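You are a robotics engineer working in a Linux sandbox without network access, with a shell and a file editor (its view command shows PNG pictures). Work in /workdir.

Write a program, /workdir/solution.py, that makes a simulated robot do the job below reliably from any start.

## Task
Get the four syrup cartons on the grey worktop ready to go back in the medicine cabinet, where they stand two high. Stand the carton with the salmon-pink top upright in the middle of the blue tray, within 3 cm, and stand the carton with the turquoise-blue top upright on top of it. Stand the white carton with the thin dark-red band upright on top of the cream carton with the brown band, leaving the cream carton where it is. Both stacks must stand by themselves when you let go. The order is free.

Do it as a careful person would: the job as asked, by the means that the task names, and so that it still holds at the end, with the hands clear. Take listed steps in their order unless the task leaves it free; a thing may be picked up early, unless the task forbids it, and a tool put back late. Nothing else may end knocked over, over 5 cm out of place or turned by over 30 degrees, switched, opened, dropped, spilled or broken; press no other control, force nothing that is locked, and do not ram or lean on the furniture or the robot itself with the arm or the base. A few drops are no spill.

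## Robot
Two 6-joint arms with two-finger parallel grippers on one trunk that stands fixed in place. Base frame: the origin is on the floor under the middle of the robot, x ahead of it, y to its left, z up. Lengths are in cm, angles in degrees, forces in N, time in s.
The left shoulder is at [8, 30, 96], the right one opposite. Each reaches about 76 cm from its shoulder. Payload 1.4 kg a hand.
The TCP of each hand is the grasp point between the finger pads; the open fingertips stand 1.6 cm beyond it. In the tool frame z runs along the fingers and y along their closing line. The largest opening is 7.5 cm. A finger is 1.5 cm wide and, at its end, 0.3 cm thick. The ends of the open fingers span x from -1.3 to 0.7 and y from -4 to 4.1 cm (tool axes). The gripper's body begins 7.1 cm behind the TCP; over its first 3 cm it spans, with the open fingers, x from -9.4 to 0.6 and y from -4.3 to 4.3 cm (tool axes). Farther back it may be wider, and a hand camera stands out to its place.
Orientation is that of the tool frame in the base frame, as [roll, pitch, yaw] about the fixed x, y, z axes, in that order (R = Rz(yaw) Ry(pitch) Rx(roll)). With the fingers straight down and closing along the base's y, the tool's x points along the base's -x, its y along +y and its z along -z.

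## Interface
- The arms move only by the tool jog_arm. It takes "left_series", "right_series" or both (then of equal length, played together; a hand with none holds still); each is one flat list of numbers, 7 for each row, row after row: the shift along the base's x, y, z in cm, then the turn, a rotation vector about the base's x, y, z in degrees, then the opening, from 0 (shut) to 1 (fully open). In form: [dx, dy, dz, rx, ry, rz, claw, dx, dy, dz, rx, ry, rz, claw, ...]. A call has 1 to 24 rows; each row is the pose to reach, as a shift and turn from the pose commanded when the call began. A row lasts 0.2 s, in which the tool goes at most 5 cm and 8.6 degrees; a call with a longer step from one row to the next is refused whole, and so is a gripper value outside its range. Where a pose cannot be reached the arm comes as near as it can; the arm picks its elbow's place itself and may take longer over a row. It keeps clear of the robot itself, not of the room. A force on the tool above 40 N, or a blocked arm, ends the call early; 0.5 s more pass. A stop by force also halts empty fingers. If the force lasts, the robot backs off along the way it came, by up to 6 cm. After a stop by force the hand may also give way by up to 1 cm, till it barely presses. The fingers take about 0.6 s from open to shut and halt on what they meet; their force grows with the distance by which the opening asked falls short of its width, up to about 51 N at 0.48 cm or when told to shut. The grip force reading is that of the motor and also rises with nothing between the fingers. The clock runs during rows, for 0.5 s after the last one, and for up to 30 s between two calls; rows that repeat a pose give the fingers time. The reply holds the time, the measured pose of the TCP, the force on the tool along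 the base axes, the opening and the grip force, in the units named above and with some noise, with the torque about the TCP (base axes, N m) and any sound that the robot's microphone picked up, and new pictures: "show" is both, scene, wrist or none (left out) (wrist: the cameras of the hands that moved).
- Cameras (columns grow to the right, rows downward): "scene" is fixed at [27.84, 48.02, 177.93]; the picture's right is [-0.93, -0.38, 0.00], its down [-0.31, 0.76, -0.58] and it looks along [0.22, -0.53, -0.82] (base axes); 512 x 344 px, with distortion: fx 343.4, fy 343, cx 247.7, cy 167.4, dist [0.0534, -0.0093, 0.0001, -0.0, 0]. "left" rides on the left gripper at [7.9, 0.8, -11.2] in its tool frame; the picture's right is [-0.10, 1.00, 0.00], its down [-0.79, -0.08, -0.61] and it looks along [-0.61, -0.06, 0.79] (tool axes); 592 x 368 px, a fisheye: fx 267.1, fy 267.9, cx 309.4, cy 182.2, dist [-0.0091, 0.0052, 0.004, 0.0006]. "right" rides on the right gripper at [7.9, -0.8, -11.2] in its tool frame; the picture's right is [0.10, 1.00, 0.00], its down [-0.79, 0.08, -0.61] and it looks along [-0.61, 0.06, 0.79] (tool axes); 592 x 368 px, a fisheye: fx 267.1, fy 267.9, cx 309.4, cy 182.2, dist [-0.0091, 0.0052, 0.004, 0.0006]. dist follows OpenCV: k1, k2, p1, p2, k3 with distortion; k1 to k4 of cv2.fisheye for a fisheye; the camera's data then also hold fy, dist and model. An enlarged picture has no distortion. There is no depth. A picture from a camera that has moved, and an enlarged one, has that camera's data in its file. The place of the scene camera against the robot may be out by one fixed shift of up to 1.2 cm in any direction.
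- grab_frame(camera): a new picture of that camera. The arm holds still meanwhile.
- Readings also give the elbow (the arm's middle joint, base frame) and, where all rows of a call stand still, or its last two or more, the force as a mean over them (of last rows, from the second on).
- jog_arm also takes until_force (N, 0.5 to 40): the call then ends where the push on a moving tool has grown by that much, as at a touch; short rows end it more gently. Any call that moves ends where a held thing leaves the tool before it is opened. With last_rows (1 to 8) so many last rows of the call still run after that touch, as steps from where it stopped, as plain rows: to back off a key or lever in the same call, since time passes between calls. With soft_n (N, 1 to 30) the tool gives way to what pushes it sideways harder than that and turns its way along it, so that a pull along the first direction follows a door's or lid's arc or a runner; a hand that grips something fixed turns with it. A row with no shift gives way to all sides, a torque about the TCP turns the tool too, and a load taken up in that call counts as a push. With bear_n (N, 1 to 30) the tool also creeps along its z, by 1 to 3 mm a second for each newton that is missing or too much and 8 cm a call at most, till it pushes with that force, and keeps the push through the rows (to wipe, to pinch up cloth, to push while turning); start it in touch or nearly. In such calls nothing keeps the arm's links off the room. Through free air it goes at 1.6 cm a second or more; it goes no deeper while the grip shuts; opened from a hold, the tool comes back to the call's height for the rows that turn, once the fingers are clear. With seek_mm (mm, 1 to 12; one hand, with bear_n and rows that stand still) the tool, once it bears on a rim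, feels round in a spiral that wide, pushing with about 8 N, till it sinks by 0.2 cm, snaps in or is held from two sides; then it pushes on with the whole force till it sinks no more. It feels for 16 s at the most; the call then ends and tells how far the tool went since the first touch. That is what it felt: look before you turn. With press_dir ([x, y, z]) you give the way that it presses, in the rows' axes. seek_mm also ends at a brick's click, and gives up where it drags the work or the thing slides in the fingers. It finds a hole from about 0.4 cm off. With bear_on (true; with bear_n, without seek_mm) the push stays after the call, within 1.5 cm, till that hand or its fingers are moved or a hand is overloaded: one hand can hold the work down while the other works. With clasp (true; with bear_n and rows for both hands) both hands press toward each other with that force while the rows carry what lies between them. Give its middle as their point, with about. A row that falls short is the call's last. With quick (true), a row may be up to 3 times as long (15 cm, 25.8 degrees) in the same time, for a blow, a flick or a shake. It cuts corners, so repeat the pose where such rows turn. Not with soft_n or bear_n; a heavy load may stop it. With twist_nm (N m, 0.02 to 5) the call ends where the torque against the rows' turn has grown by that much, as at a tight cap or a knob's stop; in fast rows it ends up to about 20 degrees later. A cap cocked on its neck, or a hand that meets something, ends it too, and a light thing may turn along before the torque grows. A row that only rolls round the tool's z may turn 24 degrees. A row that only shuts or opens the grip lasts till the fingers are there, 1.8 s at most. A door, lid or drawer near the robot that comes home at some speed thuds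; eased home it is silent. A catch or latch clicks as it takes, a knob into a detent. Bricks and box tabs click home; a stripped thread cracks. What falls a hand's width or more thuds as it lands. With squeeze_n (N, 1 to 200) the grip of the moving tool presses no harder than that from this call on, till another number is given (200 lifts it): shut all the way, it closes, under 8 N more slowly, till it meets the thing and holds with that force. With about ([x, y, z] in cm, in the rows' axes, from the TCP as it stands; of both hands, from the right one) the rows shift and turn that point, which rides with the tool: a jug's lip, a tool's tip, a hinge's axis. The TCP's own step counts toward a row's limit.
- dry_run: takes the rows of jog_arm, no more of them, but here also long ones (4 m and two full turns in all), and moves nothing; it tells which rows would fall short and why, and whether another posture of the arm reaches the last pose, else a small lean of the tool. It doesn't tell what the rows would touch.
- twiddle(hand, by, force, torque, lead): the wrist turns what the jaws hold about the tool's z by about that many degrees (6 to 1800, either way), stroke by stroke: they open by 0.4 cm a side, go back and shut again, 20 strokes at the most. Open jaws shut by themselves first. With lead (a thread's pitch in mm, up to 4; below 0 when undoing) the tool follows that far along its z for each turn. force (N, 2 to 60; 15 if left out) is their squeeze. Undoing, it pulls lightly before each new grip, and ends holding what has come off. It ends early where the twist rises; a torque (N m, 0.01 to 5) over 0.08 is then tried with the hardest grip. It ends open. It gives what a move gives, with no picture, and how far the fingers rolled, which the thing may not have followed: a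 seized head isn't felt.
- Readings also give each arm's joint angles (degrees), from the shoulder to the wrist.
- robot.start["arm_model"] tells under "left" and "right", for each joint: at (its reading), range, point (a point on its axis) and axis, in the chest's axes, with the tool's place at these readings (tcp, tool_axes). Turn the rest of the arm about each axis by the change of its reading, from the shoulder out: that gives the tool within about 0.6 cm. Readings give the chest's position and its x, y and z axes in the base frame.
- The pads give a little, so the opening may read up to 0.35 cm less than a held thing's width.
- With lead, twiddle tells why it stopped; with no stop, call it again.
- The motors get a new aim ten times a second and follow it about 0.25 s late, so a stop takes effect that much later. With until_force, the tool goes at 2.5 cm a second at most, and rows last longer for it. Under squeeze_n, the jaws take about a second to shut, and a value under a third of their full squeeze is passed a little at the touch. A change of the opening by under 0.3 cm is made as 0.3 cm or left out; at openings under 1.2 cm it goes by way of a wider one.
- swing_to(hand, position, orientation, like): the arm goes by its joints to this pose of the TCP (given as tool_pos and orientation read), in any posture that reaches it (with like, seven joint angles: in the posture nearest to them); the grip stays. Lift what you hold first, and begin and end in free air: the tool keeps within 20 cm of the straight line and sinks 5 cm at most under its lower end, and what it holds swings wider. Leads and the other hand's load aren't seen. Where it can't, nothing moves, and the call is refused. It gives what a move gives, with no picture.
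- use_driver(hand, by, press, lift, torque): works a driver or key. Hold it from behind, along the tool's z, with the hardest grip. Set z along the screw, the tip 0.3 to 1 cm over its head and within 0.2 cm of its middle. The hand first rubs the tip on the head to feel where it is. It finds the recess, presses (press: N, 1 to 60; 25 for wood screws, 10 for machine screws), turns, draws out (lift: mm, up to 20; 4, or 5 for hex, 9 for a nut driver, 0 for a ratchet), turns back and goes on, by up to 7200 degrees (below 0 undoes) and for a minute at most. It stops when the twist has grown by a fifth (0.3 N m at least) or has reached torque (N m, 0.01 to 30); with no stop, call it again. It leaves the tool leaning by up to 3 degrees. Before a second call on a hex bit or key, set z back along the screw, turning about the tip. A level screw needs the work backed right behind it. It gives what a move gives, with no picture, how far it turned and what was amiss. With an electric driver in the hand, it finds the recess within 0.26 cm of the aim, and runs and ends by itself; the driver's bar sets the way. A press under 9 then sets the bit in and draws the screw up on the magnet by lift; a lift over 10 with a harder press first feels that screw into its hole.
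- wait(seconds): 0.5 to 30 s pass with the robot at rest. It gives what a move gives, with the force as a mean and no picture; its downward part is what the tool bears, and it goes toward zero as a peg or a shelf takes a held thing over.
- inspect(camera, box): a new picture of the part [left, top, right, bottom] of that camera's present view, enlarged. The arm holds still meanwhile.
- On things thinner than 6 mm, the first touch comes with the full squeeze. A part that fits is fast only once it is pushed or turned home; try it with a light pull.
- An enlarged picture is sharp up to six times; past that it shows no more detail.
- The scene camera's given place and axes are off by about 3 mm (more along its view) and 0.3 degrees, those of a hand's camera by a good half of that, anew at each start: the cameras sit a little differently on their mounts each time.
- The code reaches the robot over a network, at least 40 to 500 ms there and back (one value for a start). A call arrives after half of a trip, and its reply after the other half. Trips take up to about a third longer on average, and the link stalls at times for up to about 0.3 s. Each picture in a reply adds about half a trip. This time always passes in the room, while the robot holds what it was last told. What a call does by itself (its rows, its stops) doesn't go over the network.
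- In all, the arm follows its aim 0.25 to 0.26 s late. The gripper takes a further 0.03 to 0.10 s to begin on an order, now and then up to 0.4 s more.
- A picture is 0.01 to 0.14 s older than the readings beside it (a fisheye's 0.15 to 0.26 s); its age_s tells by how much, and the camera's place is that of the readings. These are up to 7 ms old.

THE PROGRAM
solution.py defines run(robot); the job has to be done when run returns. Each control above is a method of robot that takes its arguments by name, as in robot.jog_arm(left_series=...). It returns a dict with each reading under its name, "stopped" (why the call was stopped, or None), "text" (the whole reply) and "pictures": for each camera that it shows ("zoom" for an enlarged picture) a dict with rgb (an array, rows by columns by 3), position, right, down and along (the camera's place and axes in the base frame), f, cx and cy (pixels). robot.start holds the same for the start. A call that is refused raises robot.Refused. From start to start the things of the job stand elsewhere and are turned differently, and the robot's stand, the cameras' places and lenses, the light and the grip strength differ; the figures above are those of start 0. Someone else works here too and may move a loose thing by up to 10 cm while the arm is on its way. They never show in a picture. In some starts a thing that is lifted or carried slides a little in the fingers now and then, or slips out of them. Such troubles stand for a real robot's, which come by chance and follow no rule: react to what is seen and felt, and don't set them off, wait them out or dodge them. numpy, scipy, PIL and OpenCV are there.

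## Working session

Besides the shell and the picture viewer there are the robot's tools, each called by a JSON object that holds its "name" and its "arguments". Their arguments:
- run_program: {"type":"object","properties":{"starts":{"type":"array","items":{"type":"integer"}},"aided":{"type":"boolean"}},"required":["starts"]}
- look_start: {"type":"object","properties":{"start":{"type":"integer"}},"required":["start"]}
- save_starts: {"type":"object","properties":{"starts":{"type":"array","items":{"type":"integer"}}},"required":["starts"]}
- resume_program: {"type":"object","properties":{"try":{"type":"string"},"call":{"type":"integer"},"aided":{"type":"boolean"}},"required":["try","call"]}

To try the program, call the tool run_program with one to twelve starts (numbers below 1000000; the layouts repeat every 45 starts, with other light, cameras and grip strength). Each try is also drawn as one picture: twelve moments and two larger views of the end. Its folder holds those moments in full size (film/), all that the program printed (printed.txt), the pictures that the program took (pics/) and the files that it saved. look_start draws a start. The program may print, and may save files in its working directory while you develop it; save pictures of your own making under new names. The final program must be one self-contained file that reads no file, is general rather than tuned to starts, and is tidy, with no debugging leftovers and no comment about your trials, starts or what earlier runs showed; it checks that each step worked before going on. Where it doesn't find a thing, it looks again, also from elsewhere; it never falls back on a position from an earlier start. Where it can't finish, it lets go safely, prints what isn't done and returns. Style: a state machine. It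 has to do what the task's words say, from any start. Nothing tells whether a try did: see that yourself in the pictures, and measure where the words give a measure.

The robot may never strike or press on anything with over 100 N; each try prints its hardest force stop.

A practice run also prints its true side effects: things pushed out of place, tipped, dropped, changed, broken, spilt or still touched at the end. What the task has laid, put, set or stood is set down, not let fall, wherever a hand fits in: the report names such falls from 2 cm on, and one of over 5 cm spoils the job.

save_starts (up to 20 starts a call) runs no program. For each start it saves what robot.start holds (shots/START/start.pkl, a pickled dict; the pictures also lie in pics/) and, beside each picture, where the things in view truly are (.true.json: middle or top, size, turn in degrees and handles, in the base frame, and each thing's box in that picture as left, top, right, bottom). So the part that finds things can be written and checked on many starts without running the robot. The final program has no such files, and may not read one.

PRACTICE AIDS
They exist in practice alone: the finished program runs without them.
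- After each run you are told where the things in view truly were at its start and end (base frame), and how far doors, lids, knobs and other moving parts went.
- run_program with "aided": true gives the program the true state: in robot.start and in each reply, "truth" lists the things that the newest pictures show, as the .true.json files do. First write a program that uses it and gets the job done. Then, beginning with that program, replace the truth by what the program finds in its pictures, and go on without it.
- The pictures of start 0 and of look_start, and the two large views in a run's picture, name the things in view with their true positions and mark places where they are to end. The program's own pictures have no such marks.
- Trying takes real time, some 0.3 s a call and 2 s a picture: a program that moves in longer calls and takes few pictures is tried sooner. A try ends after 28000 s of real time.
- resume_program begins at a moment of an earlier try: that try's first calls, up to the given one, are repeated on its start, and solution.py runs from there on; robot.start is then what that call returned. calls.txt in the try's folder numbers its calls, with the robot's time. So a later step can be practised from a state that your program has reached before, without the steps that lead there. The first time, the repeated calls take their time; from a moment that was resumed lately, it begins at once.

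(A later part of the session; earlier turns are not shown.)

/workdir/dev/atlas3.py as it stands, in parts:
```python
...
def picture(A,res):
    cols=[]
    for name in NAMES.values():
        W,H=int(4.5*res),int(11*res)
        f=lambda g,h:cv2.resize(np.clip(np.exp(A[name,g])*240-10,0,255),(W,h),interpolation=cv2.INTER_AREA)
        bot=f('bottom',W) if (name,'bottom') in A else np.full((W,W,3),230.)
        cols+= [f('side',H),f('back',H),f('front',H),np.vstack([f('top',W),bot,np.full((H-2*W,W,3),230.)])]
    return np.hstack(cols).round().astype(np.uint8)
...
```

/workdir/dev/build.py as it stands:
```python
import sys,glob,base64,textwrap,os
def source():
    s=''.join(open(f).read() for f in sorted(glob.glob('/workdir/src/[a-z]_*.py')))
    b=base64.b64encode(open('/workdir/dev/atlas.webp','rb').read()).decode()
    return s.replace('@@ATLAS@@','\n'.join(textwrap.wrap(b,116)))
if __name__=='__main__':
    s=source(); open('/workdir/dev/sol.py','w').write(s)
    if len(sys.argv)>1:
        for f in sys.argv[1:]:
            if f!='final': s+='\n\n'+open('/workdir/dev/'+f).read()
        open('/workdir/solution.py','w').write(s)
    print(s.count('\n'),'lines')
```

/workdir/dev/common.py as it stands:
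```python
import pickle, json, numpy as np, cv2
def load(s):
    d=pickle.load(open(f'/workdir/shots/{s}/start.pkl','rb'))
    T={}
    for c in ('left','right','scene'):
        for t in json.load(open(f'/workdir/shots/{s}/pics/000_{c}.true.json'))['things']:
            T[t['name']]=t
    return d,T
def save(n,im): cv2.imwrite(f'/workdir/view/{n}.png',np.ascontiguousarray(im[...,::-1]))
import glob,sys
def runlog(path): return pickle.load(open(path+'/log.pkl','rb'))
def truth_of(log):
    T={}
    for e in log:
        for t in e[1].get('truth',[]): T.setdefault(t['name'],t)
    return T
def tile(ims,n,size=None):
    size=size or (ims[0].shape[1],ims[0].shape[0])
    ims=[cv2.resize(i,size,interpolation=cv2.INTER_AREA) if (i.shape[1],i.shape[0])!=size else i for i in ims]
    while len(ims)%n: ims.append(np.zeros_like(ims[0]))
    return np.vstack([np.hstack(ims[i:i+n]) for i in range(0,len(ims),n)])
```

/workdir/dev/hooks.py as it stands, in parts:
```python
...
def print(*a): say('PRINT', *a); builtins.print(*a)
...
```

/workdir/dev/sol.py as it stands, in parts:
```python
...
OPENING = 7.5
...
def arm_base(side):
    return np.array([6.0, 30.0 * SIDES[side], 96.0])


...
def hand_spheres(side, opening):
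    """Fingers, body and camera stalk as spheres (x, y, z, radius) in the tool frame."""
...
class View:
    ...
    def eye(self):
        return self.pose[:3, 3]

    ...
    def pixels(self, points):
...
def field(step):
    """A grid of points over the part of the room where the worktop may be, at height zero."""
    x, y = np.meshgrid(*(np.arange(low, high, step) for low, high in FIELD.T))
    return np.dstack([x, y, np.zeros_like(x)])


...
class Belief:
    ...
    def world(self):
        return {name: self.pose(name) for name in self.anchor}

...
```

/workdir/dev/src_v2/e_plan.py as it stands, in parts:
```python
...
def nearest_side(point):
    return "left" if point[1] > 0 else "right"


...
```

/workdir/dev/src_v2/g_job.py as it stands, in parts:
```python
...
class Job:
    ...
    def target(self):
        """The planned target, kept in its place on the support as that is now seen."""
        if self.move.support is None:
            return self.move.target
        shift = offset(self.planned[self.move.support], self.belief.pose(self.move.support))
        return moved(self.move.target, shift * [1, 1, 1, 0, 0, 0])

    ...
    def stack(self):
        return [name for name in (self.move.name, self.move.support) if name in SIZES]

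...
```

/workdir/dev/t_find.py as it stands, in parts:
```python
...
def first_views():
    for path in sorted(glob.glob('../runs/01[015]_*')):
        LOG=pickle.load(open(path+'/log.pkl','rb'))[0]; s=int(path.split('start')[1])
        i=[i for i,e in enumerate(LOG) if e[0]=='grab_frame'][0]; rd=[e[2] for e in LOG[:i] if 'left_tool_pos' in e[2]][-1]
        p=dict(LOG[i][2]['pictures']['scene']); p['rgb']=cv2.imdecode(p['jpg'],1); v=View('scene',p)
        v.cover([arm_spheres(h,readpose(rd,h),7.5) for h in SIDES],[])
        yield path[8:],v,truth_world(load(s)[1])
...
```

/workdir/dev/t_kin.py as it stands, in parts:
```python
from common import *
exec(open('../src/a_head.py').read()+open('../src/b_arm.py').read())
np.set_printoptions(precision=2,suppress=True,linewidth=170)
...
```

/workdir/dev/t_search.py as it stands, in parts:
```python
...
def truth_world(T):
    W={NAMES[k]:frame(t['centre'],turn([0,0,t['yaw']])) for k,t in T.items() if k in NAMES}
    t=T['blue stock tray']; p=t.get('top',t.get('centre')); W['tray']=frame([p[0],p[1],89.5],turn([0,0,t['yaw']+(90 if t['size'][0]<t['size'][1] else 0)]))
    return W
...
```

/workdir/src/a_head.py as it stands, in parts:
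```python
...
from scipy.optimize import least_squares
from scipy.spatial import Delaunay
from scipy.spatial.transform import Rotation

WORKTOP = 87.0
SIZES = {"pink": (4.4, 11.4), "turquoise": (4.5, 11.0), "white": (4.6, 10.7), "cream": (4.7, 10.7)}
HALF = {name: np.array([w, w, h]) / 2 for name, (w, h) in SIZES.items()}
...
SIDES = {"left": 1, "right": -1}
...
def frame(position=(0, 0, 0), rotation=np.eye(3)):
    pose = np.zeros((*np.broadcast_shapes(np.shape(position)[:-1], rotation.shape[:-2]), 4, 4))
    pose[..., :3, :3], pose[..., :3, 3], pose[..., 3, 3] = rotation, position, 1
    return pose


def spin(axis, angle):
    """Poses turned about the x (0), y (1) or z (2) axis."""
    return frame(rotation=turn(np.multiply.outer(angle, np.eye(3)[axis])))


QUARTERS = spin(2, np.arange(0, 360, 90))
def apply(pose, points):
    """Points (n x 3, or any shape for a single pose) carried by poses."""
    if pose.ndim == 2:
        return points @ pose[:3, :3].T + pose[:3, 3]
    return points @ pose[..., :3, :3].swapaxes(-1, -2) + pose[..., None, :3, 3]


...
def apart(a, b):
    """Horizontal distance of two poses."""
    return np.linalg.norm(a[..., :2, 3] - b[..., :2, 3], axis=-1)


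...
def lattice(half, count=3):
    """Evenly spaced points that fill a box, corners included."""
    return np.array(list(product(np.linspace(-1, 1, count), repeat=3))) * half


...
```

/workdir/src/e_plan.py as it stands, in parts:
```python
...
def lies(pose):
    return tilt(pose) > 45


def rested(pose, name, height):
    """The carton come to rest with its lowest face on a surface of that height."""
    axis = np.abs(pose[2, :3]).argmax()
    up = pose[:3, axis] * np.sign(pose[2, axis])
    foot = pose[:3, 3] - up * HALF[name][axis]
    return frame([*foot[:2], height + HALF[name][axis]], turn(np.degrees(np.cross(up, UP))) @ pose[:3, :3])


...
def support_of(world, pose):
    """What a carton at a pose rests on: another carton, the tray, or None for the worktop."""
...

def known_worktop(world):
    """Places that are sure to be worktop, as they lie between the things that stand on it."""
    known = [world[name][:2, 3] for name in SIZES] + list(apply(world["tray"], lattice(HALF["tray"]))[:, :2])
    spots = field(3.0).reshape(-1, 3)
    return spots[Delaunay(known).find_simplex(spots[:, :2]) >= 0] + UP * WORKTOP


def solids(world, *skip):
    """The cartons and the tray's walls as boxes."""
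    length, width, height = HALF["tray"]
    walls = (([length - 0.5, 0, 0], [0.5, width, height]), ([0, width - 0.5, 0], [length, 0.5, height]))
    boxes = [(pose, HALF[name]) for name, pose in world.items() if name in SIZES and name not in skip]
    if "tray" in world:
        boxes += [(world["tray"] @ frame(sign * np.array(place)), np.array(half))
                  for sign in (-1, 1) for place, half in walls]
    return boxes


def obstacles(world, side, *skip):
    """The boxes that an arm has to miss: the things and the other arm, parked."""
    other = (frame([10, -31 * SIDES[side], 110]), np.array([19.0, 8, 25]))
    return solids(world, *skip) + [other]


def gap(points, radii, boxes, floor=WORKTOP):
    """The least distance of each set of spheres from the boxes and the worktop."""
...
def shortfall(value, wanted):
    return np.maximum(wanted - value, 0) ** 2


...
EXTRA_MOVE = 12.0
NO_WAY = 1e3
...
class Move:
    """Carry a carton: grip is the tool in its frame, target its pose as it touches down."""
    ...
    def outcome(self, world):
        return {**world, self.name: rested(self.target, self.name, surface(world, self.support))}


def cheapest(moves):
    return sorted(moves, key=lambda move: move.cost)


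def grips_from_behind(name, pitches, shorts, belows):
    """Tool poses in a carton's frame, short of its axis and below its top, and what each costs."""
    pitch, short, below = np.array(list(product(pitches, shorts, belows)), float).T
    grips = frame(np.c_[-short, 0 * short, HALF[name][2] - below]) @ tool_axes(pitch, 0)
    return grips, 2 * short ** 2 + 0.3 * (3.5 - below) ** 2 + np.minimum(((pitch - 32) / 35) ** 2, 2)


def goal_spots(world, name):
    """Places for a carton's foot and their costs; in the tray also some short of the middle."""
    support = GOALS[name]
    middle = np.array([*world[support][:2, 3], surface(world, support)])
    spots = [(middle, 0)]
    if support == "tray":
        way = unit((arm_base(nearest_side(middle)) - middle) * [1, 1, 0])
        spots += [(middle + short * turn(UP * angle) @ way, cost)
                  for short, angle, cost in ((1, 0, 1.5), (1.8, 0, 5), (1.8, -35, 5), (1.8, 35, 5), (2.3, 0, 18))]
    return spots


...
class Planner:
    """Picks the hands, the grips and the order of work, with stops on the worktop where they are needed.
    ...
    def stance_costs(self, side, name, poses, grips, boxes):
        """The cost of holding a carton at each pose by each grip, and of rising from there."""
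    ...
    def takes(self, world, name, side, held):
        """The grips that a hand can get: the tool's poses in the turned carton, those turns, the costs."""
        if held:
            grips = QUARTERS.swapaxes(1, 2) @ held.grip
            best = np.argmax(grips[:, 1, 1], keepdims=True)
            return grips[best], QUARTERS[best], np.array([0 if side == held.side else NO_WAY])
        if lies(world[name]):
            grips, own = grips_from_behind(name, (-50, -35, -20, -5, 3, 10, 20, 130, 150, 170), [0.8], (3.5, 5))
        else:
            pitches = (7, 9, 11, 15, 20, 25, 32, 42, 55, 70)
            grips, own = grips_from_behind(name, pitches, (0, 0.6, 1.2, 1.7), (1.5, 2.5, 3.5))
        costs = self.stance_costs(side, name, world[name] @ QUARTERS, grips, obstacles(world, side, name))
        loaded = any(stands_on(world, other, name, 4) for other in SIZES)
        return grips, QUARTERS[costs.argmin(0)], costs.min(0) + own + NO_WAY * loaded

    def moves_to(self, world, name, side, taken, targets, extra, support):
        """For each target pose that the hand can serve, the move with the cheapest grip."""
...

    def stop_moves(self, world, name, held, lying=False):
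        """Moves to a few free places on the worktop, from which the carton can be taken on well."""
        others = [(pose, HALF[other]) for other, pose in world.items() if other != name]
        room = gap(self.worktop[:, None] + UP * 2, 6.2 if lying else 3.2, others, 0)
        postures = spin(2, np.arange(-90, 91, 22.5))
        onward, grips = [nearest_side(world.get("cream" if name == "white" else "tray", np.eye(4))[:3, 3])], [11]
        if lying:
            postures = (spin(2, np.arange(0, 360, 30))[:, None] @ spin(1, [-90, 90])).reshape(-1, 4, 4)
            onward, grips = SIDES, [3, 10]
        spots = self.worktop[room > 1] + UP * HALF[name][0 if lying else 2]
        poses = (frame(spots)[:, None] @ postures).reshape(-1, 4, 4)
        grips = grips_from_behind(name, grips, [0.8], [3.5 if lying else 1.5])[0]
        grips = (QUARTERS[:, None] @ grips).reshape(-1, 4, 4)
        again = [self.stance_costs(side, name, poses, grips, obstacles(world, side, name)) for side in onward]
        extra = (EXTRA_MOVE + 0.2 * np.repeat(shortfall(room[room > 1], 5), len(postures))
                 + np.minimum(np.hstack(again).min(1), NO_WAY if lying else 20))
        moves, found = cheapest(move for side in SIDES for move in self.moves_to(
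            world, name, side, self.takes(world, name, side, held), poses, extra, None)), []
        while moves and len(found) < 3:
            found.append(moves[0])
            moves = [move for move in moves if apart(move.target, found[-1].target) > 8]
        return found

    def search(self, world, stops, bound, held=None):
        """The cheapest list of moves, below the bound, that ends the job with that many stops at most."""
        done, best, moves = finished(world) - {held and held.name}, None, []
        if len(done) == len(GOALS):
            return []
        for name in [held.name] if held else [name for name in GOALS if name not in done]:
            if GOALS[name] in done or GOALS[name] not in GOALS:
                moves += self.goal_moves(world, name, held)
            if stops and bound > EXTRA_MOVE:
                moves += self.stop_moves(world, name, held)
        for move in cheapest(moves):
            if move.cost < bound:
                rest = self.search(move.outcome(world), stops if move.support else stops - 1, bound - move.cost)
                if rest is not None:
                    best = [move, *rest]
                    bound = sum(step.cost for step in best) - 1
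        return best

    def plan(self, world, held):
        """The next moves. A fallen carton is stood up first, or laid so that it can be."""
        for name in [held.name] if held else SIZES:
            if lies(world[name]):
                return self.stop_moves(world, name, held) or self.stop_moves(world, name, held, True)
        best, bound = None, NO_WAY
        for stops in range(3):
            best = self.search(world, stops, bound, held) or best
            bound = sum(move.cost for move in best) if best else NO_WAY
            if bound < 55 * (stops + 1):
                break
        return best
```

{"name": "resume_program", "arguments": {"try": "018_start91", "call": 165, "aided": true}}

```text
start 91: the program ran to its end; ended at 302 s after 20 calls; force stops 0; side effects: vitc tipped; vitc is still touched; picture: runs/019_start91/film.png
truly, at the start (base frame, cm): vitamin C syrup carton middle [57.3, -12.4, 92.7], turned 67.0 degrees; blue stock tray top [82.8, -17.7, 87.3], turned 171.0 degrees; multivitamin carton middle [64.7, -36.3, 92.5], turned -48.0 degrees; allergy syrup carton middle [53.8, 16.1, 92.3], turned -104.0 degrees; cough syrup carton middle [59.2, -3.6, 92.3], turned 62.0 degrees; top supply chest drawer middle [64.2, -10.0, 74.4], slid to 0.0 (shut 0.0, open 44.5); second supply chest drawer middle [64.2, -10.0, 60.9], slid to 0.0 (shut 0.0, open 44.5); blue stock tray middle [82.8, -17.7, 89.5], turned 171.0 degrees
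truly, at the end (base frame, cm): vitamin C syrup carton middle [64.4, -16.5, 91.1], turned -4.0 degrees; blue stock tray top [82.8, -17.7, 87.3], turned 171.0 degrees; multivitamin carton middle [64.7, -36.3, 92.5], turned -48.0 degrees; allergy syrup carton middle [59.8, -4.1, 103.0], turned -117.0 degrees; cough syrup carton middle [59.2, -3.6, 92.3], turned 62.0 degrees; top supply chest drawer middle [64.2, -10.0, 74.4], slid to 0.0 (shut 0.0, open 44.5); blue stock tray middle [82.8, -17.7, 89.5], turned 171.0 degrees; second supply chest drawer middle [64.2, -10.0, 60.9], slid to 0.0 (shut 0.0, open 44.5)
truly, parts that move: top supply chest drawer slides from 0 (shut) to 445 (open) mm: 0 at the start, 0 to 0 on the way, 0 at the end; second supply chest drawer slides from 0 (shut) to 445 (open) mm: 0 at the start, 0 to 0 on the way, 0 at the end; third supply chest drawer slides from 0 (shut) to 445 (open) mm: 0 at the start, 0 to 0 on the way, 0 at the end
shut1 [61.66, -15.38, 89.44] 4.39 5.0 ([87.0, 91.4], [65.7, -16.0, 89.2], 90)
up [60.84, -15.62, 90.35] 4.39 5.6 ([87.2, 92.4], [64.9, -16.3, 89.8], 86)
up [60.91, -15.6, 91.99] 4.39 4.9 ([88.4, 94.1], [64.9, -16.2, 91.2], 84)
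wait [60.95, -15.6, 92.13] 4.39 4.5 ([87.3, 94.4], [64.9, -16.2, 90.8], 76)
down [61.44, -15.38, 90.24] 4.39 4.5 ([87.0, 92.2], [65.5, -16.0, 89.6], 86)
corner [60.75, -15.47, 90.37] 5.29 0.1 ([87.0, 91.4], [65.5, -16.0, 89.2], 90)
shut1 [60.75, -15.49, 90.38] 4.39 5.3 ([87.0, 91.4], [65.5, -16.2, 89.2], 90)
up [60.05, -15.66, 91.7] 4.39 3.7 ([87.0, 92.8], [64.7, -16.6, 89.9], 83)
up [60.09, -15.68, 93.87] 4.39 3.9 ([87.0, 95.1], [64.4, -16.5, 91.1], 70)
```

```bash
cd /workdir/dev && cat > ../solution.py <<'EOF'
import numpy as np
def show(robot, tag):
    r = robot.grab_frame(camera='right')
    t = [t for t in r['truth'] if t['name'].startswith('vitamin')]
    print(tag, R.get('t'), R.get('right_tool_pos'), R.get('right_opening'), R.get('right_gripper_force'), t and (t[0]['foot_top_z'], t[0]['centre'], t[0].get('tilt')))
R = {}
def run(robot):
    def jog(d, claw, n=4, **k):
        R.update(robot.jog_arm(right_series=[x for i in range(n) for x in [*(np.array(d) * min(1, (i + 1) / max(n - 2, 1))).tolist(), 0, 0, 0, claw]], **k))
    jog([0, 0, 0], 0.7)
    jog([-0.6, 0, 1.5], 0.7, 6); show(robot, 'corner')
    jog([0, 0, 0], 0, 10, squeeze_n=1); show(robot, 'shut1')
    for k in range(6):
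        jog([0.3, 0, 2], 0, 12); show(robot, 'up')
    for k in range(3):
        R.update(robot.wait(seconds=10)); show(robot, 'wait')
EOF
```

```text
(no output)
```

{"name": "resume_program", "arguments": {"try": "018_start91", "call": 165, "aided": true}}

```text
start 91: the program ran to its end; ended at 327 s after 23 calls; force stops 0; side effects: vitc is still touched; picture: runs/020_start91/film.png
truly, at the start (base frame, cm): vitamin C syrup carton middle [57.3, -12.4, 92.7], turned 67.0 degrees; blue stock tray top [82.8, -17.7, 87.3], turned 171.0 degrees; multivitamin carton middle [64.7, -36.3, 92.5], turned -48.0 degrees; allergy syrup carton middle [53.8, 16.1, 92.3], turned -104.0 degrees; cough syrup carton middle [59.2, -3.6, 92.3], turned 62.0 degrees; top supply chest drawer middle [64.2, -10.0, 74.4], slid to 0.0 (shut 0.0, open 44.5); second supply chest drawer middle [64.2, -10.0, 60.9], slid to 0.0 (shut 0.0, open 44.5); blue stock tray middle [82.8, -17.7, 89.5], turned 171.0 degrees
truly, at the end (base frame, cm): vitamin C syrup carton middle [63.0, -15.6, 94.1], turned -7.0 degrees; blue stock tray top [82.8, -17.7, 87.3], turned 171.0 degrees; multivitamin carton middle [64.7, -36.3, 92.5], turned -48.0 degrees; allergy syrup carton middle [59.8, -4.1, 103.0], turned -117.0 degrees; cough syrup carton middle [59.2, -3.6, 92.3], turned 62.0 degrees; blue stock tray middle [82.8, -17.7, 89.5], turned 171.0 degrees; top supply chest drawer middle [64.2, -10.0, 74.4], slid to 0.0 (shut 0.0, open 44.5); second supply chest drawer middle [64.2, -10.0, 60.9], slid to 0.0 (shut 0.0, open 44.5)
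truly, parts that move: top supply chest drawer slides from 0 (shut) to 445 (open) mm: 0 at the start, 0 to 0 on the way, 0 at the end; second supply chest drawer slides from 0 (shut) to 445 (open) mm: 0 at the start, 0 to 0 on the way, 0 at the end; third supply chest drawer slides from 0 (shut) to 445 (open) mm: 0 at the start, 0 to 0 on the way, 0 at the end
corner 264.1 [61.12, -15.43, 89.73] 5.26 0.0 ([87.0, 91.4], [65.7, -15.9, 89.2], 90)
shut1 268.2 [60.89, -15.42, 89.68] 4.43 3.5 ([87.0, 91.4], [65.7, -16.1, 89.2], 90)
up 272.1 [60.84, -15.55, 91.08] 4.39 1.3 ([87.0, 92.8], [65.6, -16.3, 89.9], 83)
up 276.0 [61.2, -15.43, 93.39] 4.39 1.7 ([87.0, 94.8], [65.7, -16.2, 90.9], 72)
up 279.8 [61.52, -15.44, 96.04] 4.39 1.4 ([87.0, 97.0], [65.3, -16.0, 92.0], 56)
up 283.8 [61.81, -15.43, 98.09] 4.39 1.3 ([87.0, 98.5], [64.5, -15.8, 92.7], 41)
up 287.7 [62.05, -15.42, 99.94] 4.39 1.0 ([87.0, 99.2], [63.1, -15.6, 93.1], 23)
up 291.7 [62.37, -15.42, 102.01] 4.39 1.2 ([88.3, 100.5], [62.9, -15.5, 94.4], 19)
wait 303.2 [62.4, -15.43, 102.02] 4.39 1.1 ([88.2, 100.4], [62.9, -15.6, 94.3], 18)
wait 314.7 [62.42, -15.47, 102.03] 4.39 1.0 ([88.1, 100.3], [63.0, -15.6, 94.2], 18)
wait 326.2 [62.44, -15.48, 102.02] 4.39 1.5 ([88.0, 100.2], [63.0, -15.6, 94.1], 18)
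```

```bash
cd /workdir/dev && sed -n 1,14p t_find.py && cat > t_top.py <<'EOF'
from t_find import *
ims=[]
V=list(first_views()); print(len(V))
for tag,v,W in V[::2][:18]:
    g=field(0.4)+UP*87; uv=v.pixels(g); im=cv2.remap(v.picture['rgb'],uv,None,cv2.INTER_LINEAR)
    cv2.putText(im,tag[-7:],(2,12),0,.4,(255,255,0),1); ims.append(im)
save('a',tile(ims,6))
EOF
python t_top.py
```

```text
from rp import *
from t_search import truth_world, readpose
from common import load
import glob,time
def first_views():
    for path in sorted(glob.glob('../runs/01[015]_*')):
        LOG=pickle.load(open(path+'/log.pkl','rb'))[0]; s=int(path.split('start')[1])
        i=[i for i,e in enumerate(LOG) if e[0]=='grab_frame'][0]; rd=[e[2] for e in LOG[:i] if 'left_tool_pos' in e[2]][-1]
        p=dict(LOG[i][2]['pictures']['scene']); p['rgb']=cv2.imdecode(p['jpg'],1); v=View('scene',p)
        v.cover([arm_spheres(h,readpose(rd,h),7.5) for h in SIDES],[])
        yield path[8:],v,truth_world(load(s)[1])
if __name__=='__main__':
  for tag,v,W in first_views():
    out=[]
32
```

View /workdir/view/a.png

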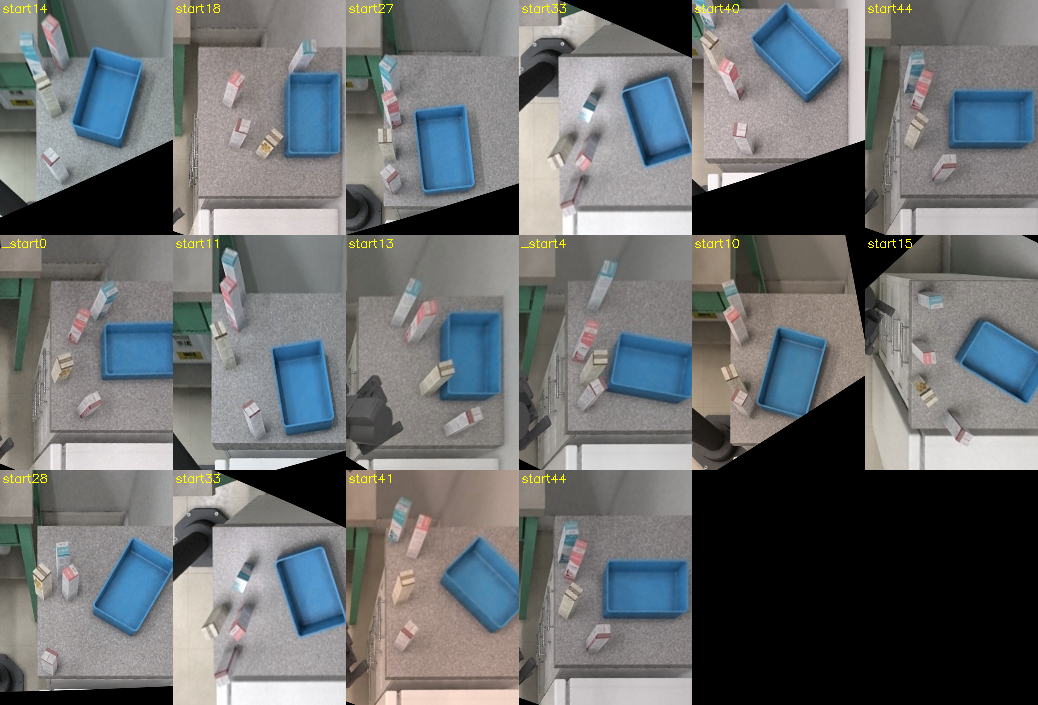

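```bash
cd /workdir/dev && python - <<'EOF'
from common import *
import collections
C=collections.Counter(); xs=[]
for s in range(45):
    d,T=load(s)
    for k,t in T.items():
        if 'drawer' in k and k.startswith('top'): C[(tuple(t['centre'][:2]),t.get('yaw'),tuple(t['size']))]+=1
    P=np.array([t['centre'][:2] for k,t in T.items() if 'carton' in k]); xs.append((P[:,0].min(),P[:,1].min(),P[:,1].max()))
print(C); print(np.percentile(xs,[0,25,50,75,90,100],axis=0))
print(load(3)[1].keys())
EOF
```

```text
Traceback (most recent call last):
  File "<stdin>", line 7, in <module>
KeyError: 'size'
```

```bash
cd /workdir/dev && python - <<'EOF'
from common import *
import collections
C=collections.Counter(); xs=[]
for s in range(45):
    d,T=load(s)
    for k,t in T.items():
        if 'drawer' in k and k.startswith('top'): C[str({a:b for a,b in t.items() if a not in('box','name')})]+=1
    P=np.array([t['centre'][:2] for k,t in T.items() if 'carton' in k]); xs.append((P[:,0].min(),P[:,1].min(),P[:,1].max()))
for k,v in C.items(): print(v,k[:230])
print(np.percentile(xs,[0,25,50,75,90,100],axis=0))
EOF
```

```text
3 {'centre': [69.2, -10.0, 74.4], 'handles': [[46.0, -10.0, 76.1]], 'moves': 'slides', 'axis': [-1.0, 0.0, 0.0], 'now': 0.0, 'shut_open': [0.0, 44.5]}
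2 {'centre': [64.2, -10.0, 74.4], 'handles': [[41.0, -10.0, 76.1]], 'moves': 'slides', 'axis': [-1.0, 0.0, 0.0], 'now': 0.0, 'shut_open': [0.0, 44.5]}
1 {'centre': [74.2, -5.0, 74.4], 'handles': [[51.0, -5.0, 76.1]], 'moves': 'slides', 'axis': [-1.0, 0.0, 0.0], 'now': 0.0, 'shut_open': [0.0, 44.5]}
3 {'centre': [59.2, -5.0, 74.4], 'handles': [[36.0, -5.0, 76.1]], 'moves': 'slides', 'axis': [-1.0, 0.0, 0.0], 'now': 0.0, 'shut_open': [0.0, 44.5]}
5 {'centre': [59.2, -10.0, 74.4], 'handles': [[36.0, -10.0, 76.1]], 'moves': 'slides', 'axis': [-1.0, 0.0, 0.0], 'now': 0.0, 'shut_open': [0.0, 44.5]}
18 {'centre': [64.2, -5.0, 74.4], 'handles': [[41.0, -5.0, 76.1]], 'moves': 'slides', 'axis': [-1.0, 0.0, 0.0], 'now': 0.0, 'shut_open': [0.0, 44.5]}
5 {'centre': [54.2, -5.0, 74.4], 'handles': [[31.0, -5.0, 76.1]], 'moves': 'slides', 'axis': [-1.0, 0.0, 0.0], 'now': 0.0, 'shut_open': [0.0, 44.5]}
3 {'centre': [69.2, -5.0, 74.4], 'handles': [[46.0, -5.0, 76.1]], 'moves': 'slides', 'axis': [-1.0, 0.0, 0.0], 'now': 0.0, 'shut_open': [0.0, 44.5]}
1 {'centre': [59.2, -20.0, 74.4], 'handles': [[36.0, -20.0, 76.1]], 'moves': 'slides', 'axis': [-1.0, 0.0, 0.0], 'now': 0.0, 'shut_open': [0.0, 44.5]}
[[ 35.2  -49.2   -7.1 ]
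 [ 44.4  -31.9    9.7 ]
 [ 45.2  -27.    12.7 ]
 [ 49.1  -23.8   17.2 ]
 [ 51.7  -17.48  19.5 ]
 [ 54.4  -12.7   21.9 ]]
```

```bash
cd /workdir/src && python - <<'EOF'
def sub(f,a,b):
    s=open(f).read(); assert s.count(a)==1,(f,a,s.count(a)); open(f,'w').write(s.replace(a,b))
def between(f,a,b,new):
    s=open(f).read(); i=s.index(a); j=s.index(b,i) if b else len(s); open(f,'w').write(s[:i]+new+s[j:])
sub('a_head.py','from scipy.spatial import Delaunay\n','')
between('e_plan.py','def known_worktop','def solids','''def known_worktop(world):
    """Places that are sure to be worktop, which is square to the robot: they lie within the span of the things."""
    known = np.vstack([apply(world["tray"], lattice(HALF["tray"] - 2.5)), *(world[name][:3, 3] for name in SIZES)])
    return np.array(list(product(*map(np.arange, known.min(0)[:2], known.max(0)[:2], (3.5, 4)), [0])))


''')
sub('e_plan.py','0.3 * (3.5 - below) ** 2','0.5 * (4.5 - below) ** 2')
between('e_plan.py','''        if lies(world[name]):
            grips, own''','''        costs = self.stance_costs(side, name, world[name] @ QUARTERS''','''        pitches = (7, 9, 11, 15, 20, 25, 32, 42, 55, 70)
        grips, own = grips_from_behind(name, pitches, (0, 0.6, 1.2, 1.7), (1.5, 2.5, 3.5, 4.5))
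''')
between('e_plan.py','    def stop_moves','    def search','''    def places(self, world, name, lying=False):
        """Poses at free places on the worktop and the cost of a stop there, with taking a standing carton on."""
        postures = spin(2, np.arange(0, 360, 22.5)) @ rested(spin(1, 90 * lying), name, WORKTOP)
        poses = (frame(self.worktop)[:, None] @ postures).reshape(-1, 4, 4)
        others = [(pose, HALF[other]) for other, pose in world.items() if other != name]
        room = gap(apply(poses, lattice(HALF[name])), 0, others, 0)
        poses, costs = poses[room > 1.5], EXTRA_MOVE + 0.2 * shortfall(room[room > 1.5], 5.5)
        if lying:
            return poses, costs
        side = nearest_side(world["cream" if name == "white" else "tray"][:3, 3])
        grips = QUARTERS @ grips_from_behind(name, [11], [0.8], [1.5])[0]
        again = self.stance_costs(side, name, poses, grips, obstacles(world, side, name))
        return poses, costs + np.minimum(again.min(1), 20)

    def stop_moves(self, world, name, held):
        """Moves to a few separate places on the worktop."""
        poses, extra = self.places(world, name)
        moves, found = [], []
        for side in SIDES:
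            moves += self.moves_to(world, name, side, self.takes(world, name, side, held), poses, extra, None)
        while moves and len(found) < 3:
            found.append(cheapest(moves)[0])
            moves = [move for move in moves if apart(move.target, found[-1].target) > 8]
        return found

    def raising_move(self, world, name, held):
        """The first of up to three moves that stand a fallen carton up; before the last it is laid down anew."""
        turned = min(QUARTERS, key=lambda turned: (world[name] @ turned)[2, 0])
        grips = grips_from_behind(name, (-55, -45, -30, -10, 10, 30, 45, 55), [0.7], (3, 7.5))[0]
        grips = np.concatenate([grips, grips @ spin(2, 180)])
        grips = grips[gap(apply(grips, hand_spheres("left", 6)[:, :3]), 2, [(np.eye(4), HALF[name])], -99) > -1.2]
        if held:
            grips = np.concatenate([[turned.T @ held.grip], grips])
        (standing, stand_costs), (lying, lie_costs) = (self.places(world, name, flag) for flag in (False, True))
        poses = np.concatenate([[world[name] @ turned], standing, lying])
        table = np.stack([self.stance_costs(side, name, poses, grips, obstacles(world, side, name))
                          for side in SIDES], 1)
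        first, table = table[0], table[1:]
        if held:
            first[:] = NO_WAY
            first[list(SIDES).index(held.side), 0] = 0
        rest = np.r_[stand_costs, lie_costs + NO_WAY]
        for _ in range(2):
            onward = (table + rest[:, None, None]).min(0)
            rest[len(standing):] = lie_costs + (table[len(standing):] + onward).min((1, 2))
        costs = first + table + rest[:, None, None]
        i, side, k = np.unravel_index(costs.argmin(), costs.shape)
        return Move(costs.min(), name, list(SIDES)[side], turned @ grips[k], poses[1 + i] @ turned.T, None)

''')
sub('e_plan.py','''"""The next moves. A fallen carton is stood up first, or laid so that it can be."""''','''"""The next moves; a fallen carton is stood up first."""''')
sub('e_plan.py','''                return self.stop_moves(world, name, held) or self.stop_moves(world, name, held, True)
''','''                move = self.raising_move(world, name, held)
                return [move] if move.cost < NO_WAY else None
''')
EOF
cd ../dev && python build.py && cat > t_lie.py <<'EOF'
from t_search import *
rng=np.random.default_rng(int(sys.argv[1])); ok=0; N=0
for s in range(int(sys.argv[1]),45,2):
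    W=truth_world(load(s)[1]); P=Planner(known_worktop(W),dict.fromkeys(SIDES,0.))
    name=['pink','turquoise','white'][s%3]; goal=W['cream' if name=='white' else 'tray']
    while 1:
        xy=W[name][:2,3]+rng.uniform(0.1,1)*(goal[:2,3]-W[name][:2,3])+rng.normal(0,3,2); T=frame([*xy,0])@spin(2,rng.uniform(0,360))@rested(spin(1,90),name,87)
        if gap(apply(T,lattice(HALF[name],6)),0,solids(W,name),0)>0.2: break
    W[name]=T; out=[]; t0=time.time(); intray=support_of(W,T)
    side=nearest_side(T[:3,3]); d=T[:2,3]-arm_base(side)[:2]; phi=(np.degrees(np.arctan2(T[1,2],T[0,2])-np.arctan2(d[1],d[0]))+180)%360-180
    for k in range(4):
        ms=P.plan(W,None)
        if not ms: out.append('FAIL'); break
        m=ms[0]; out.append(f"{m.side[0]} c{m.cost:.0f} {m.target[:2,3].round()}"); W=m.outcome(W)
        if not lies(W[name]): ok+=1; break
    N+=1; print(s,name[:2],xy.round(),f'r{np.linalg.norm(d):.0f} phi{phi:.0f}',intray or '',out,f'{time.time()-t0:.0f}s',flush=True)
print(ok,N)
EOF
(python t_lie.py 0 > /tmp/a.txt & python t_lie.py 1 > /tmp/b.txt; wait); cat /tmp/a.txt /tmp/b.txt | sed 's/\.00//g'
```

```text
1642 lines
0 pi [ 67. -14.] r63 phi-13 tray ['FAIL'] 0s
2 wh [55. 14.] r51 phi-118  ['l c90 [54. 14.]', 'r c52 [ 54. -22.]', 'r c25 [ 54. -22.]'] 0s
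4 tu [ 64. -24.] r59 phi81  ['FAIL'] 0s
6 pi [76. -9.] r73 phi37 tray ['FAIL'] 0s
8 wh [57. -8.] r56 phi-4  ['FAIL'] 0s
10 tu [52. -9.] r51 phi-176  ['r c41 [ 46. -26.]'] 0s
12 pi [58.  4.] r58 phi0  ['FAIL'] 0s
14 wh [49.  5.] r50 phi28  ['r c41 [44. 12.]', 'l c21 [44.  0.]'] 1s
16 tu [73. -8.] r71 phi161 tray ['FAIL'] 0s
18 pi [ 65. -15.] r61 phi-110  ['FAIL'] 0s
20 wh [54. -1.] r56 phi-127  ['l c58 [45. 11.]', 'r c23 [ 45. -25.]'] 1s
22 tu [ 70. -16.] r65 phi-6 tray ['FAIL'] 0s
24 pi [72. -2.] r71 phi1 tray ['FAIL'] 0s
26 wh [50.  0.] r53 phi19  ['l c69 [44. 11.]', 'r c26 [ 44. -29.]'] 1s
28 tu [ 67. -19.] r62 phi-64  ['FAIL'] 1s
30 pi [59.  1.] r60 phi45  ['l c43 [ 45. -14.]', 'r c19 [45. -2.]'] 1s
32 wh [45. 18.] r41 phi-160  ['l c52 [54. 14.]', 'l c26 [58. 14.]'] 1s
34 tu [ 77. -26.] r71 phi-5 tray ['FAIL'] 0s
36 pi [ 55. -18.] r51 phi36  ['FAIL'] 0s
38 wh [46.  8.] r46 phi-27  ['l c58 [45. 13.]', 'r c38 [45.  5.]'] 0s
40 tu [ 48. -45.] r44 phi-159  ['r c21 [ 46. -45.]'] 1s
42 pi [ 47. -18.] r42 phi155  ['r c20 [ 43. -15.]'] 1s
44 wh [53.  2.] r55 phi74  ['FAIL'] 0s
10 23
1 tu [ 68. -35.] r62 phi99  ['FAIL'] 0s
3 pi [67.  7.] r65 phi35 tray ['FAIL'] 1s
5 wh [65.  6.] r64 phi-37  ['FAIL'] 0s
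7 tu [75. -9.] r72 phi-55 tray ['FAIL'] 1s
9 pi [ 56. -11.] r54 phi-82  ['l c49 [ 44. -16.]', 'r c19 [ 51. -12.]'] 1s
11 wh [61. 15.] r57 phi151  ['l c22 [49. 16.]'] 1s
13 tu [74. -3.] r73 phi-109 tray ['FAIL'] 0s
15 pi [ 57. -10.] r55 phi54  ['FAIL'] 1s
17 wh [45. 11.] r44 phi35  ['FAIL'] 0s
19 tu [ 65. -23.] r60 phi39  ['FAIL'] 0s
21 pi [ 73. -13.] r69 phi177 tray ['r c25 [ 52. -23.]'] 0s
23 wh [59. -7.] r58 phi-140  ['FAIL'] 0s
25 tu [ 65. -22.] r59 phi62  ['r c57 [44. 18.]', 'l c20 [44.  2.]'] 1s
27 pi [44. -4.] r46 phi-0  ['FAIL'] 0s
29 wh [ 48. -11.] r46 phi-166  ['FAIL'] 0s
31 tu [ 63. -40.] r58 phi66  ['FAIL'] 1s
33 pi [67. -8.] r65 phi58  ['FAIL'] 1s
35 wh [53.  4.] r54 phi143  ['l c23 [53. 13.]'] 0s
37 tu [ 49. -25.] r43 phi27  ['r c57 [51. -1.]', 'l c34 [54.  7.]'] 1s
39 pi [75. -8.] r72 phi30 tray ['FAIL'] 1s
41 wh [39.  4.] r42 phi78  ['r c44 [52.  9.]', 'l c23 [45.  9.]'] 1s
43 tu [ 49. -23.] r44 phi-29  ['FAIL'] 0s
7 22
```

```bash
cd /workdir/dev && cat > t_lie2.py <<'EOF'
from t_search import *
def cases(par):
  rng=np.random.default_rng(par)
  for s in range(par,45,2):
    W=truth_world(load(s)[1]); P=Planner(known_worktop(W),dict.fromkeys(SIDES,0.))
    name=['pink','turquoise','white'][s%3]; goal=W['cream' if name=='white' else 'tray']
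    while 1:
        xy=W[name][:2,3]+rng.uniform(0.1,1)*(goal[:2,3]-W[name][:2,3])+rng.normal(0,3,2); T=frame([*xy,0])@spin(2,rng.uniform(0,360))@rested(spin(1,90),name,87)
        if gap(apply(T,lattice(HALF[name],6)),0,solids(W,name),0)>0.2: break
    W[name]=T; yield s,name,W,P
if __name__=='__main__':
 for par in (0,1):
  for s,name,W,P in cases(par):
    T=W[name]
    if P.plan(W,None): continue
    side=nearest_side(T[:3,3]); d=T[:2,3]-arm_base(side)[:2]; phi=(np.degrees(np.arctan2(T[1,2],T[0,2])-np.arctan2(d[1],d[0]))+180)%360-180
    out=[]
    for skews in ([0],[-30,-15,0,15,30]):
      for clutter in (1,0):
        grips=grips_from_behind(name,(-60,-55,-50,-45,-40,-30,-20,-10,0,10,20,30,40,45,50,55,60),[0.5,1.2],(1.5,3.5,5.5,7.5,9.5))[0]
        grips=np.concatenate([grips,grips@spin(2,180)])
        grips=grips[gap(apply(grips,hand_spheres("left",6)[:,:3]),2,[(np.eye(4),HALF[name])],-99)>-1.2]
        grips=np.concatenate([frame(grips[:,:3,3],spin(0,a)[:3,:3]@grips[:,:3,:3]) for a in skews])
        c=min(P.stance_costs(h,name,T[None],grips,obstacles(W,h,name) if clutter else []).min() for h in SIDES); out.append(int(c))
    print(s,name[:2],f'r{np.linalg.norm(d):.0f} phi{phi:.0f}',support_of(W,T) or '',out)
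EOF
python t_lie2.py
```

```text
0 pi r63 phi-13 tray [3, 1, 3, 0]
4 tu r59 phi81  [1000, 1000, 1, 1]
6 pi r73 phi37 tray [1000, 1000, 1000, 15]
8 wh r56 phi-4  [86, 0, 2, 0]
12 pi r58 phi0  [2, 0, 2, 0]
16 tu r71 phi161 tray [12, 1, 5, 1]
18 pi r61 phi-110  [1000, 1000, 1, 1]
22 tu r65 phi-6 tray [54, 0, 54, 0]
24 pi r71 phi1 tray [55, 1, 55, 1]
28 tu r62 phi-64  [1000, 1000, 1, 1]
34 tu r71 phi-5 tray [5, 1, 5, 1]
36 pi r51 phi36  [2, 1, 1, 0]
44 wh r55 phi74  [94, 0, 10, 0]
1 tu r62 phi99  [1000, 1000, 9, 7]
3 pi r65 phi35 tray [1000, 1, 3, 0]
5 wh r64 phi-37  [1, 1, 0, 0]
7 tu r72 phi-55 tray [1000, 1000, 1000, 1000]
13 tu r73 phi-109 tray [1000, 1000, 1000, 1000]
15 pi r55 phi54  [2, 2, 1, 1]
17 wh r44 phi35  [3, 1, 2, 0]
19 tu r60 phi39  [1, 1, 0, 0]
23 wh r58 phi-140  [1000, 1, 10, 0]
27 pi r46 phi-0  [0, 0, 0, 0]
29 wh r46 phi-166  [1000, 0, 4, 0]
31 tu r58 phi66  [1000, 1000, 6, 1]
33 pi r65 phi58  [1000, 1000, 15, 1]
39 pi r72 phi30 tray [1000, 1000, 15, 6]
43 tu r44 phi-29  [2, 1, 2, 0]
```

```bash
cd /workdir/src && python - <<'EOF'
def sub(f,a,b):
    s=open(f).read(); assert s.count(a)==1,(f,a,s.count(a)); open(f,'w').write(s.replace(a,b))
def between(f,a,b,new):
    s=open(f).read(); i=s.index(a); j=s.index(b,i) if b else len(s); open(f,'w').write(s[:i]+new+s[j:])
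between('e_plan.py','    def raising_move','    def search','''    def raising_move(self, world, name, held):
        """The first of up to four moves that stand a fallen carton up; before the last it is laid down anew."""
        turned = min(QUARTERS, key=lambda turned: (world[name] @ turned)[2, 0])
        grips = grips_from_above(name)
        if held:
            grips = np.concatenate([[turned.T @ held.grip], grips])
        (standing, stand_costs), (lying, lie_costs) = (self.places(world, name, flag) for flag in (False, True))
        poses, boxes = np.concatenate([standing, lying]), {side: obstacles(world, side, name) for side in SIDES}
        table = np.array([[self.stance_costs(side, name, poses, grip[None], boxes[side])[:, 0] for grip in grips]
                          for side in SIDES])
        rest = np.r_[stand_costs, lie_costs + NO_WAY]
        for _ in range(3):
            onward = (table + rest).min(2, keepdims=True)
            rest[len(standing):] = lie_costs + (table + onward).min((0, 1))[len(standing):]
        moves = []
        for side, costs in zip(SIDES, table + rest):
            targets, costs = poses[costs.argmin(1)] @ turned.T, costs.min(1)
            if held:
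                moves += [Move(costs[0], name, side, held.grip, targets[0], None)] * (side == held.side)
                continue
            for skew in (0, -10, 10, -20, 20):
                tools = turned @ frame(grips[:, :3, 3]) @ spin(0, skew) @ frame(rotation=grips[:, :3, :3])
                for tool, grip, target, cost in zip(tools, turned @ grips, targets, costs):
                    aligned = world[name] @ tool @ np.linalg.inv(grip)
                    cost += self.stance_costs(side, name, aligned[None], grip[None], boxes[side]).item()
                    moves.append(Move(cost + 0.03 * skew ** 2, name, side, tool, target, None))
        return cheapest(moves)[0]

''')
sub('e_plan.py','def goal_spots','''def grips_from_above(name):
    """Tool poses in the frame of a carton that lies with its -x side up, in which the hand is clear of it."""
    grips = grips_from_behind(name, (-58, -50, -40, -28, -15, 0, 15, 28, 40, 50, 58), [0.7], (2, 5.3, 8.6))[0]
    grips = np.concatenate([grips, grips @ spin(2, 180)])
    hand = hand_spheres("left", OPENING)
    return grips[gap(apply(grips, hand[:, :3]), hand[:, 3], [(np.eye(4), HALF[name])], -np.inf) > 0.8]


def goal_spots''')
EOF
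cd ../dev && python build.py && (python t_lie.py 0 > /tmp/a.txt & python t_lie.py 1 > /tmp/b.txt; wait); cat /tmp/a.txt /tmp/b.txt | sed 's/\.00//g'
```

```text
1654 lines
0 pi [ 67. -14.] r63 phi-13 tray ['FAIL'] 1s
2 wh [55. 14.] r51 phi-118  ['r c65 [ 54. -22.]', 'r c24 [ 54. -22.]'] 1s
4 tu [ 64. -24.] r59 phi81  ['FAIL'] 1s
6 pi [76. -9.] r73 phi37 tray ['FAIL'] 1s
8 wh [57. -8.] r56 phi-4  ['r c80 [53. -1.]', 'l c31 [46. -1.]'] 1s
10 tu [52. -9.] r51 phi-176  ['r c35 [ 46. -26.]'] 1s
12 pi [58.  4.] r58 phi0  ['FAIL'] 1s
14 wh [49.  5.] r50 phi28  ['r c40 [44. 12.]', 'l c21 [44.  0.]'] 2s
16 tu [73. -8.] r71 phi161 tray ['r c30 [ 45. -20.]'] 1s
18 pi [ 65. -15.] r61 phi-110  ['r c42 [ 49. -30.]'] 1s
20 wh [54. -1.] r56 phi-127  ['l c47 [45. 11.]', 'r c23 [ 45. -25.]'] 2s
22 tu [ 70. -16.] r65 phi-6 tray ['FAIL'] 1s
24 pi [72. -2.] r71 phi1 tray ['FAIL'] 1s
26 wh [50.  0.] r53 phi19  ['l c65 [44. 11.]', 'r c27 [ 44. -33.]'] 2s
28 tu [ 67. -19.] r62 phi-64  ['r c88 [48.  6.]', 'l c35 [44. 10.]'] 3s
30 pi [59.  1.] r60 phi45  ['l c41 [ 45. -14.]', 'r c19 [45. -2.]'] 2s
32 wh [45. 18.] r41 phi-160  ['l c45 [54. 14.]', 'l c25 [58. 14.]'] 2s
34 tu [ 77. -26.] r71 phi-5 tray ['FAIL'] 0s
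36 pi [ 55. -18.] r51 phi36  ['FAIL'] 1s
38 wh [46.  8.] r46 phi-27  ['l c68 [45. 13.]', 'r c40 [45.  5.]'] 1s
40 tu [ 48. -45.] r44 phi-159  ['r c20 [35. -1.]'] 2s
42 pi [ 47. -18.] r42 phi155  ['r c19 [ 43. -15.]'] 1s
44 wh [53.  2.] r55 phi74  ['r c76 [52.  9.]', 'l c24 [62.  9.]'] 1s
15 23
1 tu [ 68. -35.] r62 phi99  ['FAIL'] 1s
3 pi [67.  7.] r65 phi35 tray ['r c66 [ 38. -12.]', 'l c22 [42. 24.]'] 3s
5 wh [65.  6.] r64 phi-37  ['FAIL'] 1s
7 tu [75. -9.] r72 phi-55 tray ['FAIL'] 1s
9 pi [ 56. -11.] r54 phi-82  ['l c43 [ 44. -20.]', 'r c19 [ 51. -12.]'] 3s
11 wh [61. 15.] r57 phi151  ['l c21 [49. 16.]'] 1s
13 tu [74. -3.] r73 phi-109 tray ['FAIL'] 1s
15 pi [ 57. -10.] r55 phi54  ['r c182 [56.  3.]', 'l c36 [49. 15.]'] 2s
17 wh [45. 11.] r44 phi35  ['FAIL'] 1s
19 tu [ 65. -23.] r60 phi39  ['r c91 [52. -9.]', 'l c62 [44. 11.]'] 2s
21 pi [ 73. -13.] r69 phi177 tray ['r c25 [ 52. -23.]'] 1s
23 wh [59. -7.] r58 phi-140  ['r c121 [ 52. -17.]'] 1s
25 tu [ 65. -22.] r59 phi62  ['r c51 [44. 14.]', 'l c20 [44.  2.]'] 3s
27 pi [44. -4.] r46 phi-0  ['l c92 [48. -8.]', 'r c36 [ 44. -12.]'] 1s
29 wh [ 48. -11.] r46 phi-166  ['r c67 [ 50. -12.]'] 1s
31 tu [ 63. -40.] r58 phi66  ['r c79 [ 41. -30.]', 'r c46 [ 41. -26.]', 'r c20 [ 48. -46.]'] 5s
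33 pi [67. -8.] r65 phi58  ['r c166 [ 45. -26.]', 'r c102 [ 49. -18.]', 'l c73 [ 45. -26.]', 'r c19 [ 45. -14.]'] 5s
35 wh [53.  4.] r54 phi143  ['l c22 [53. 13.]'] 1s
37 tu [ 49. -25.] r43 phi27  ['r c45 [54.  7.]', 'l c24 [58.  7.]'] 3s
39 pi [75. -8.] r72 phi30 tray ['FAIL'] 1s
41 wh [39.  4.] r42 phi78  ['r c52 [52.  9.]', 'l c23 [45.  9.]'] 2s
43 tu [ 49. -23.] r44 phi-29  ['FAIL'] 1s
15 22
```

```bash
cd /workdir/dev && sed -e "s/P=Planner(known_worktop(W),/D=[t for k,t in load(s)[1].items() if k.startswith('top')]; P=Planner(np.array(list(product(np.arange(D[0]['centre'][0]-19,90,3.5),np.arange(-26,27,4)+D[0]['centre'][1],[0]))) if D else known_worktop(W),/" t_lie.py > t_lie3.py && (python t_lie3.py 0 > /tmp/a.txt & python t_lie3.py 1 > /tmp/b.txt; wait); cat /tmp/a.txt /tmp/b.txt | sed 's/\.00//g' | grep -e FAIL -e '^[0-9]* [0-9]*$'
```

```text
0 pi [ 67. -14.] r63 phi-13 tray ['FAIL'] 1s
4 tu [ 64. -24.] r59 phi81  ['FAIL'] 1s
6 pi [76. -9.] r73 phi37 tray ['FAIL'] 1s
12 pi [58.  4.] r58 phi0  ['FAIL'] 1s
22 tu [ 70. -16.] r65 phi-6 tray ['FAIL'] 2s
24 pi [72. -2.] r71 phi1 tray ['FAIL'] 1s
34 tu [ 77. -26.] r71 phi-5 tray ['FAIL'] 0s
16 23
1 tu [ 68. -35.] r62 phi99  ['FAIL'] 2s
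7 tu [75. -9.] r72 phi-55 tray ['FAIL'] 3s
13 tu [74. -3.] r73 phi-109 tray ['FAIL'] 3s
17 wh [45. 11.] r44 phi35  ['FAIL'] 1s
39 pi [75. -8.] r72 phi30 tray ['FAIL'] 1s
17 22
```

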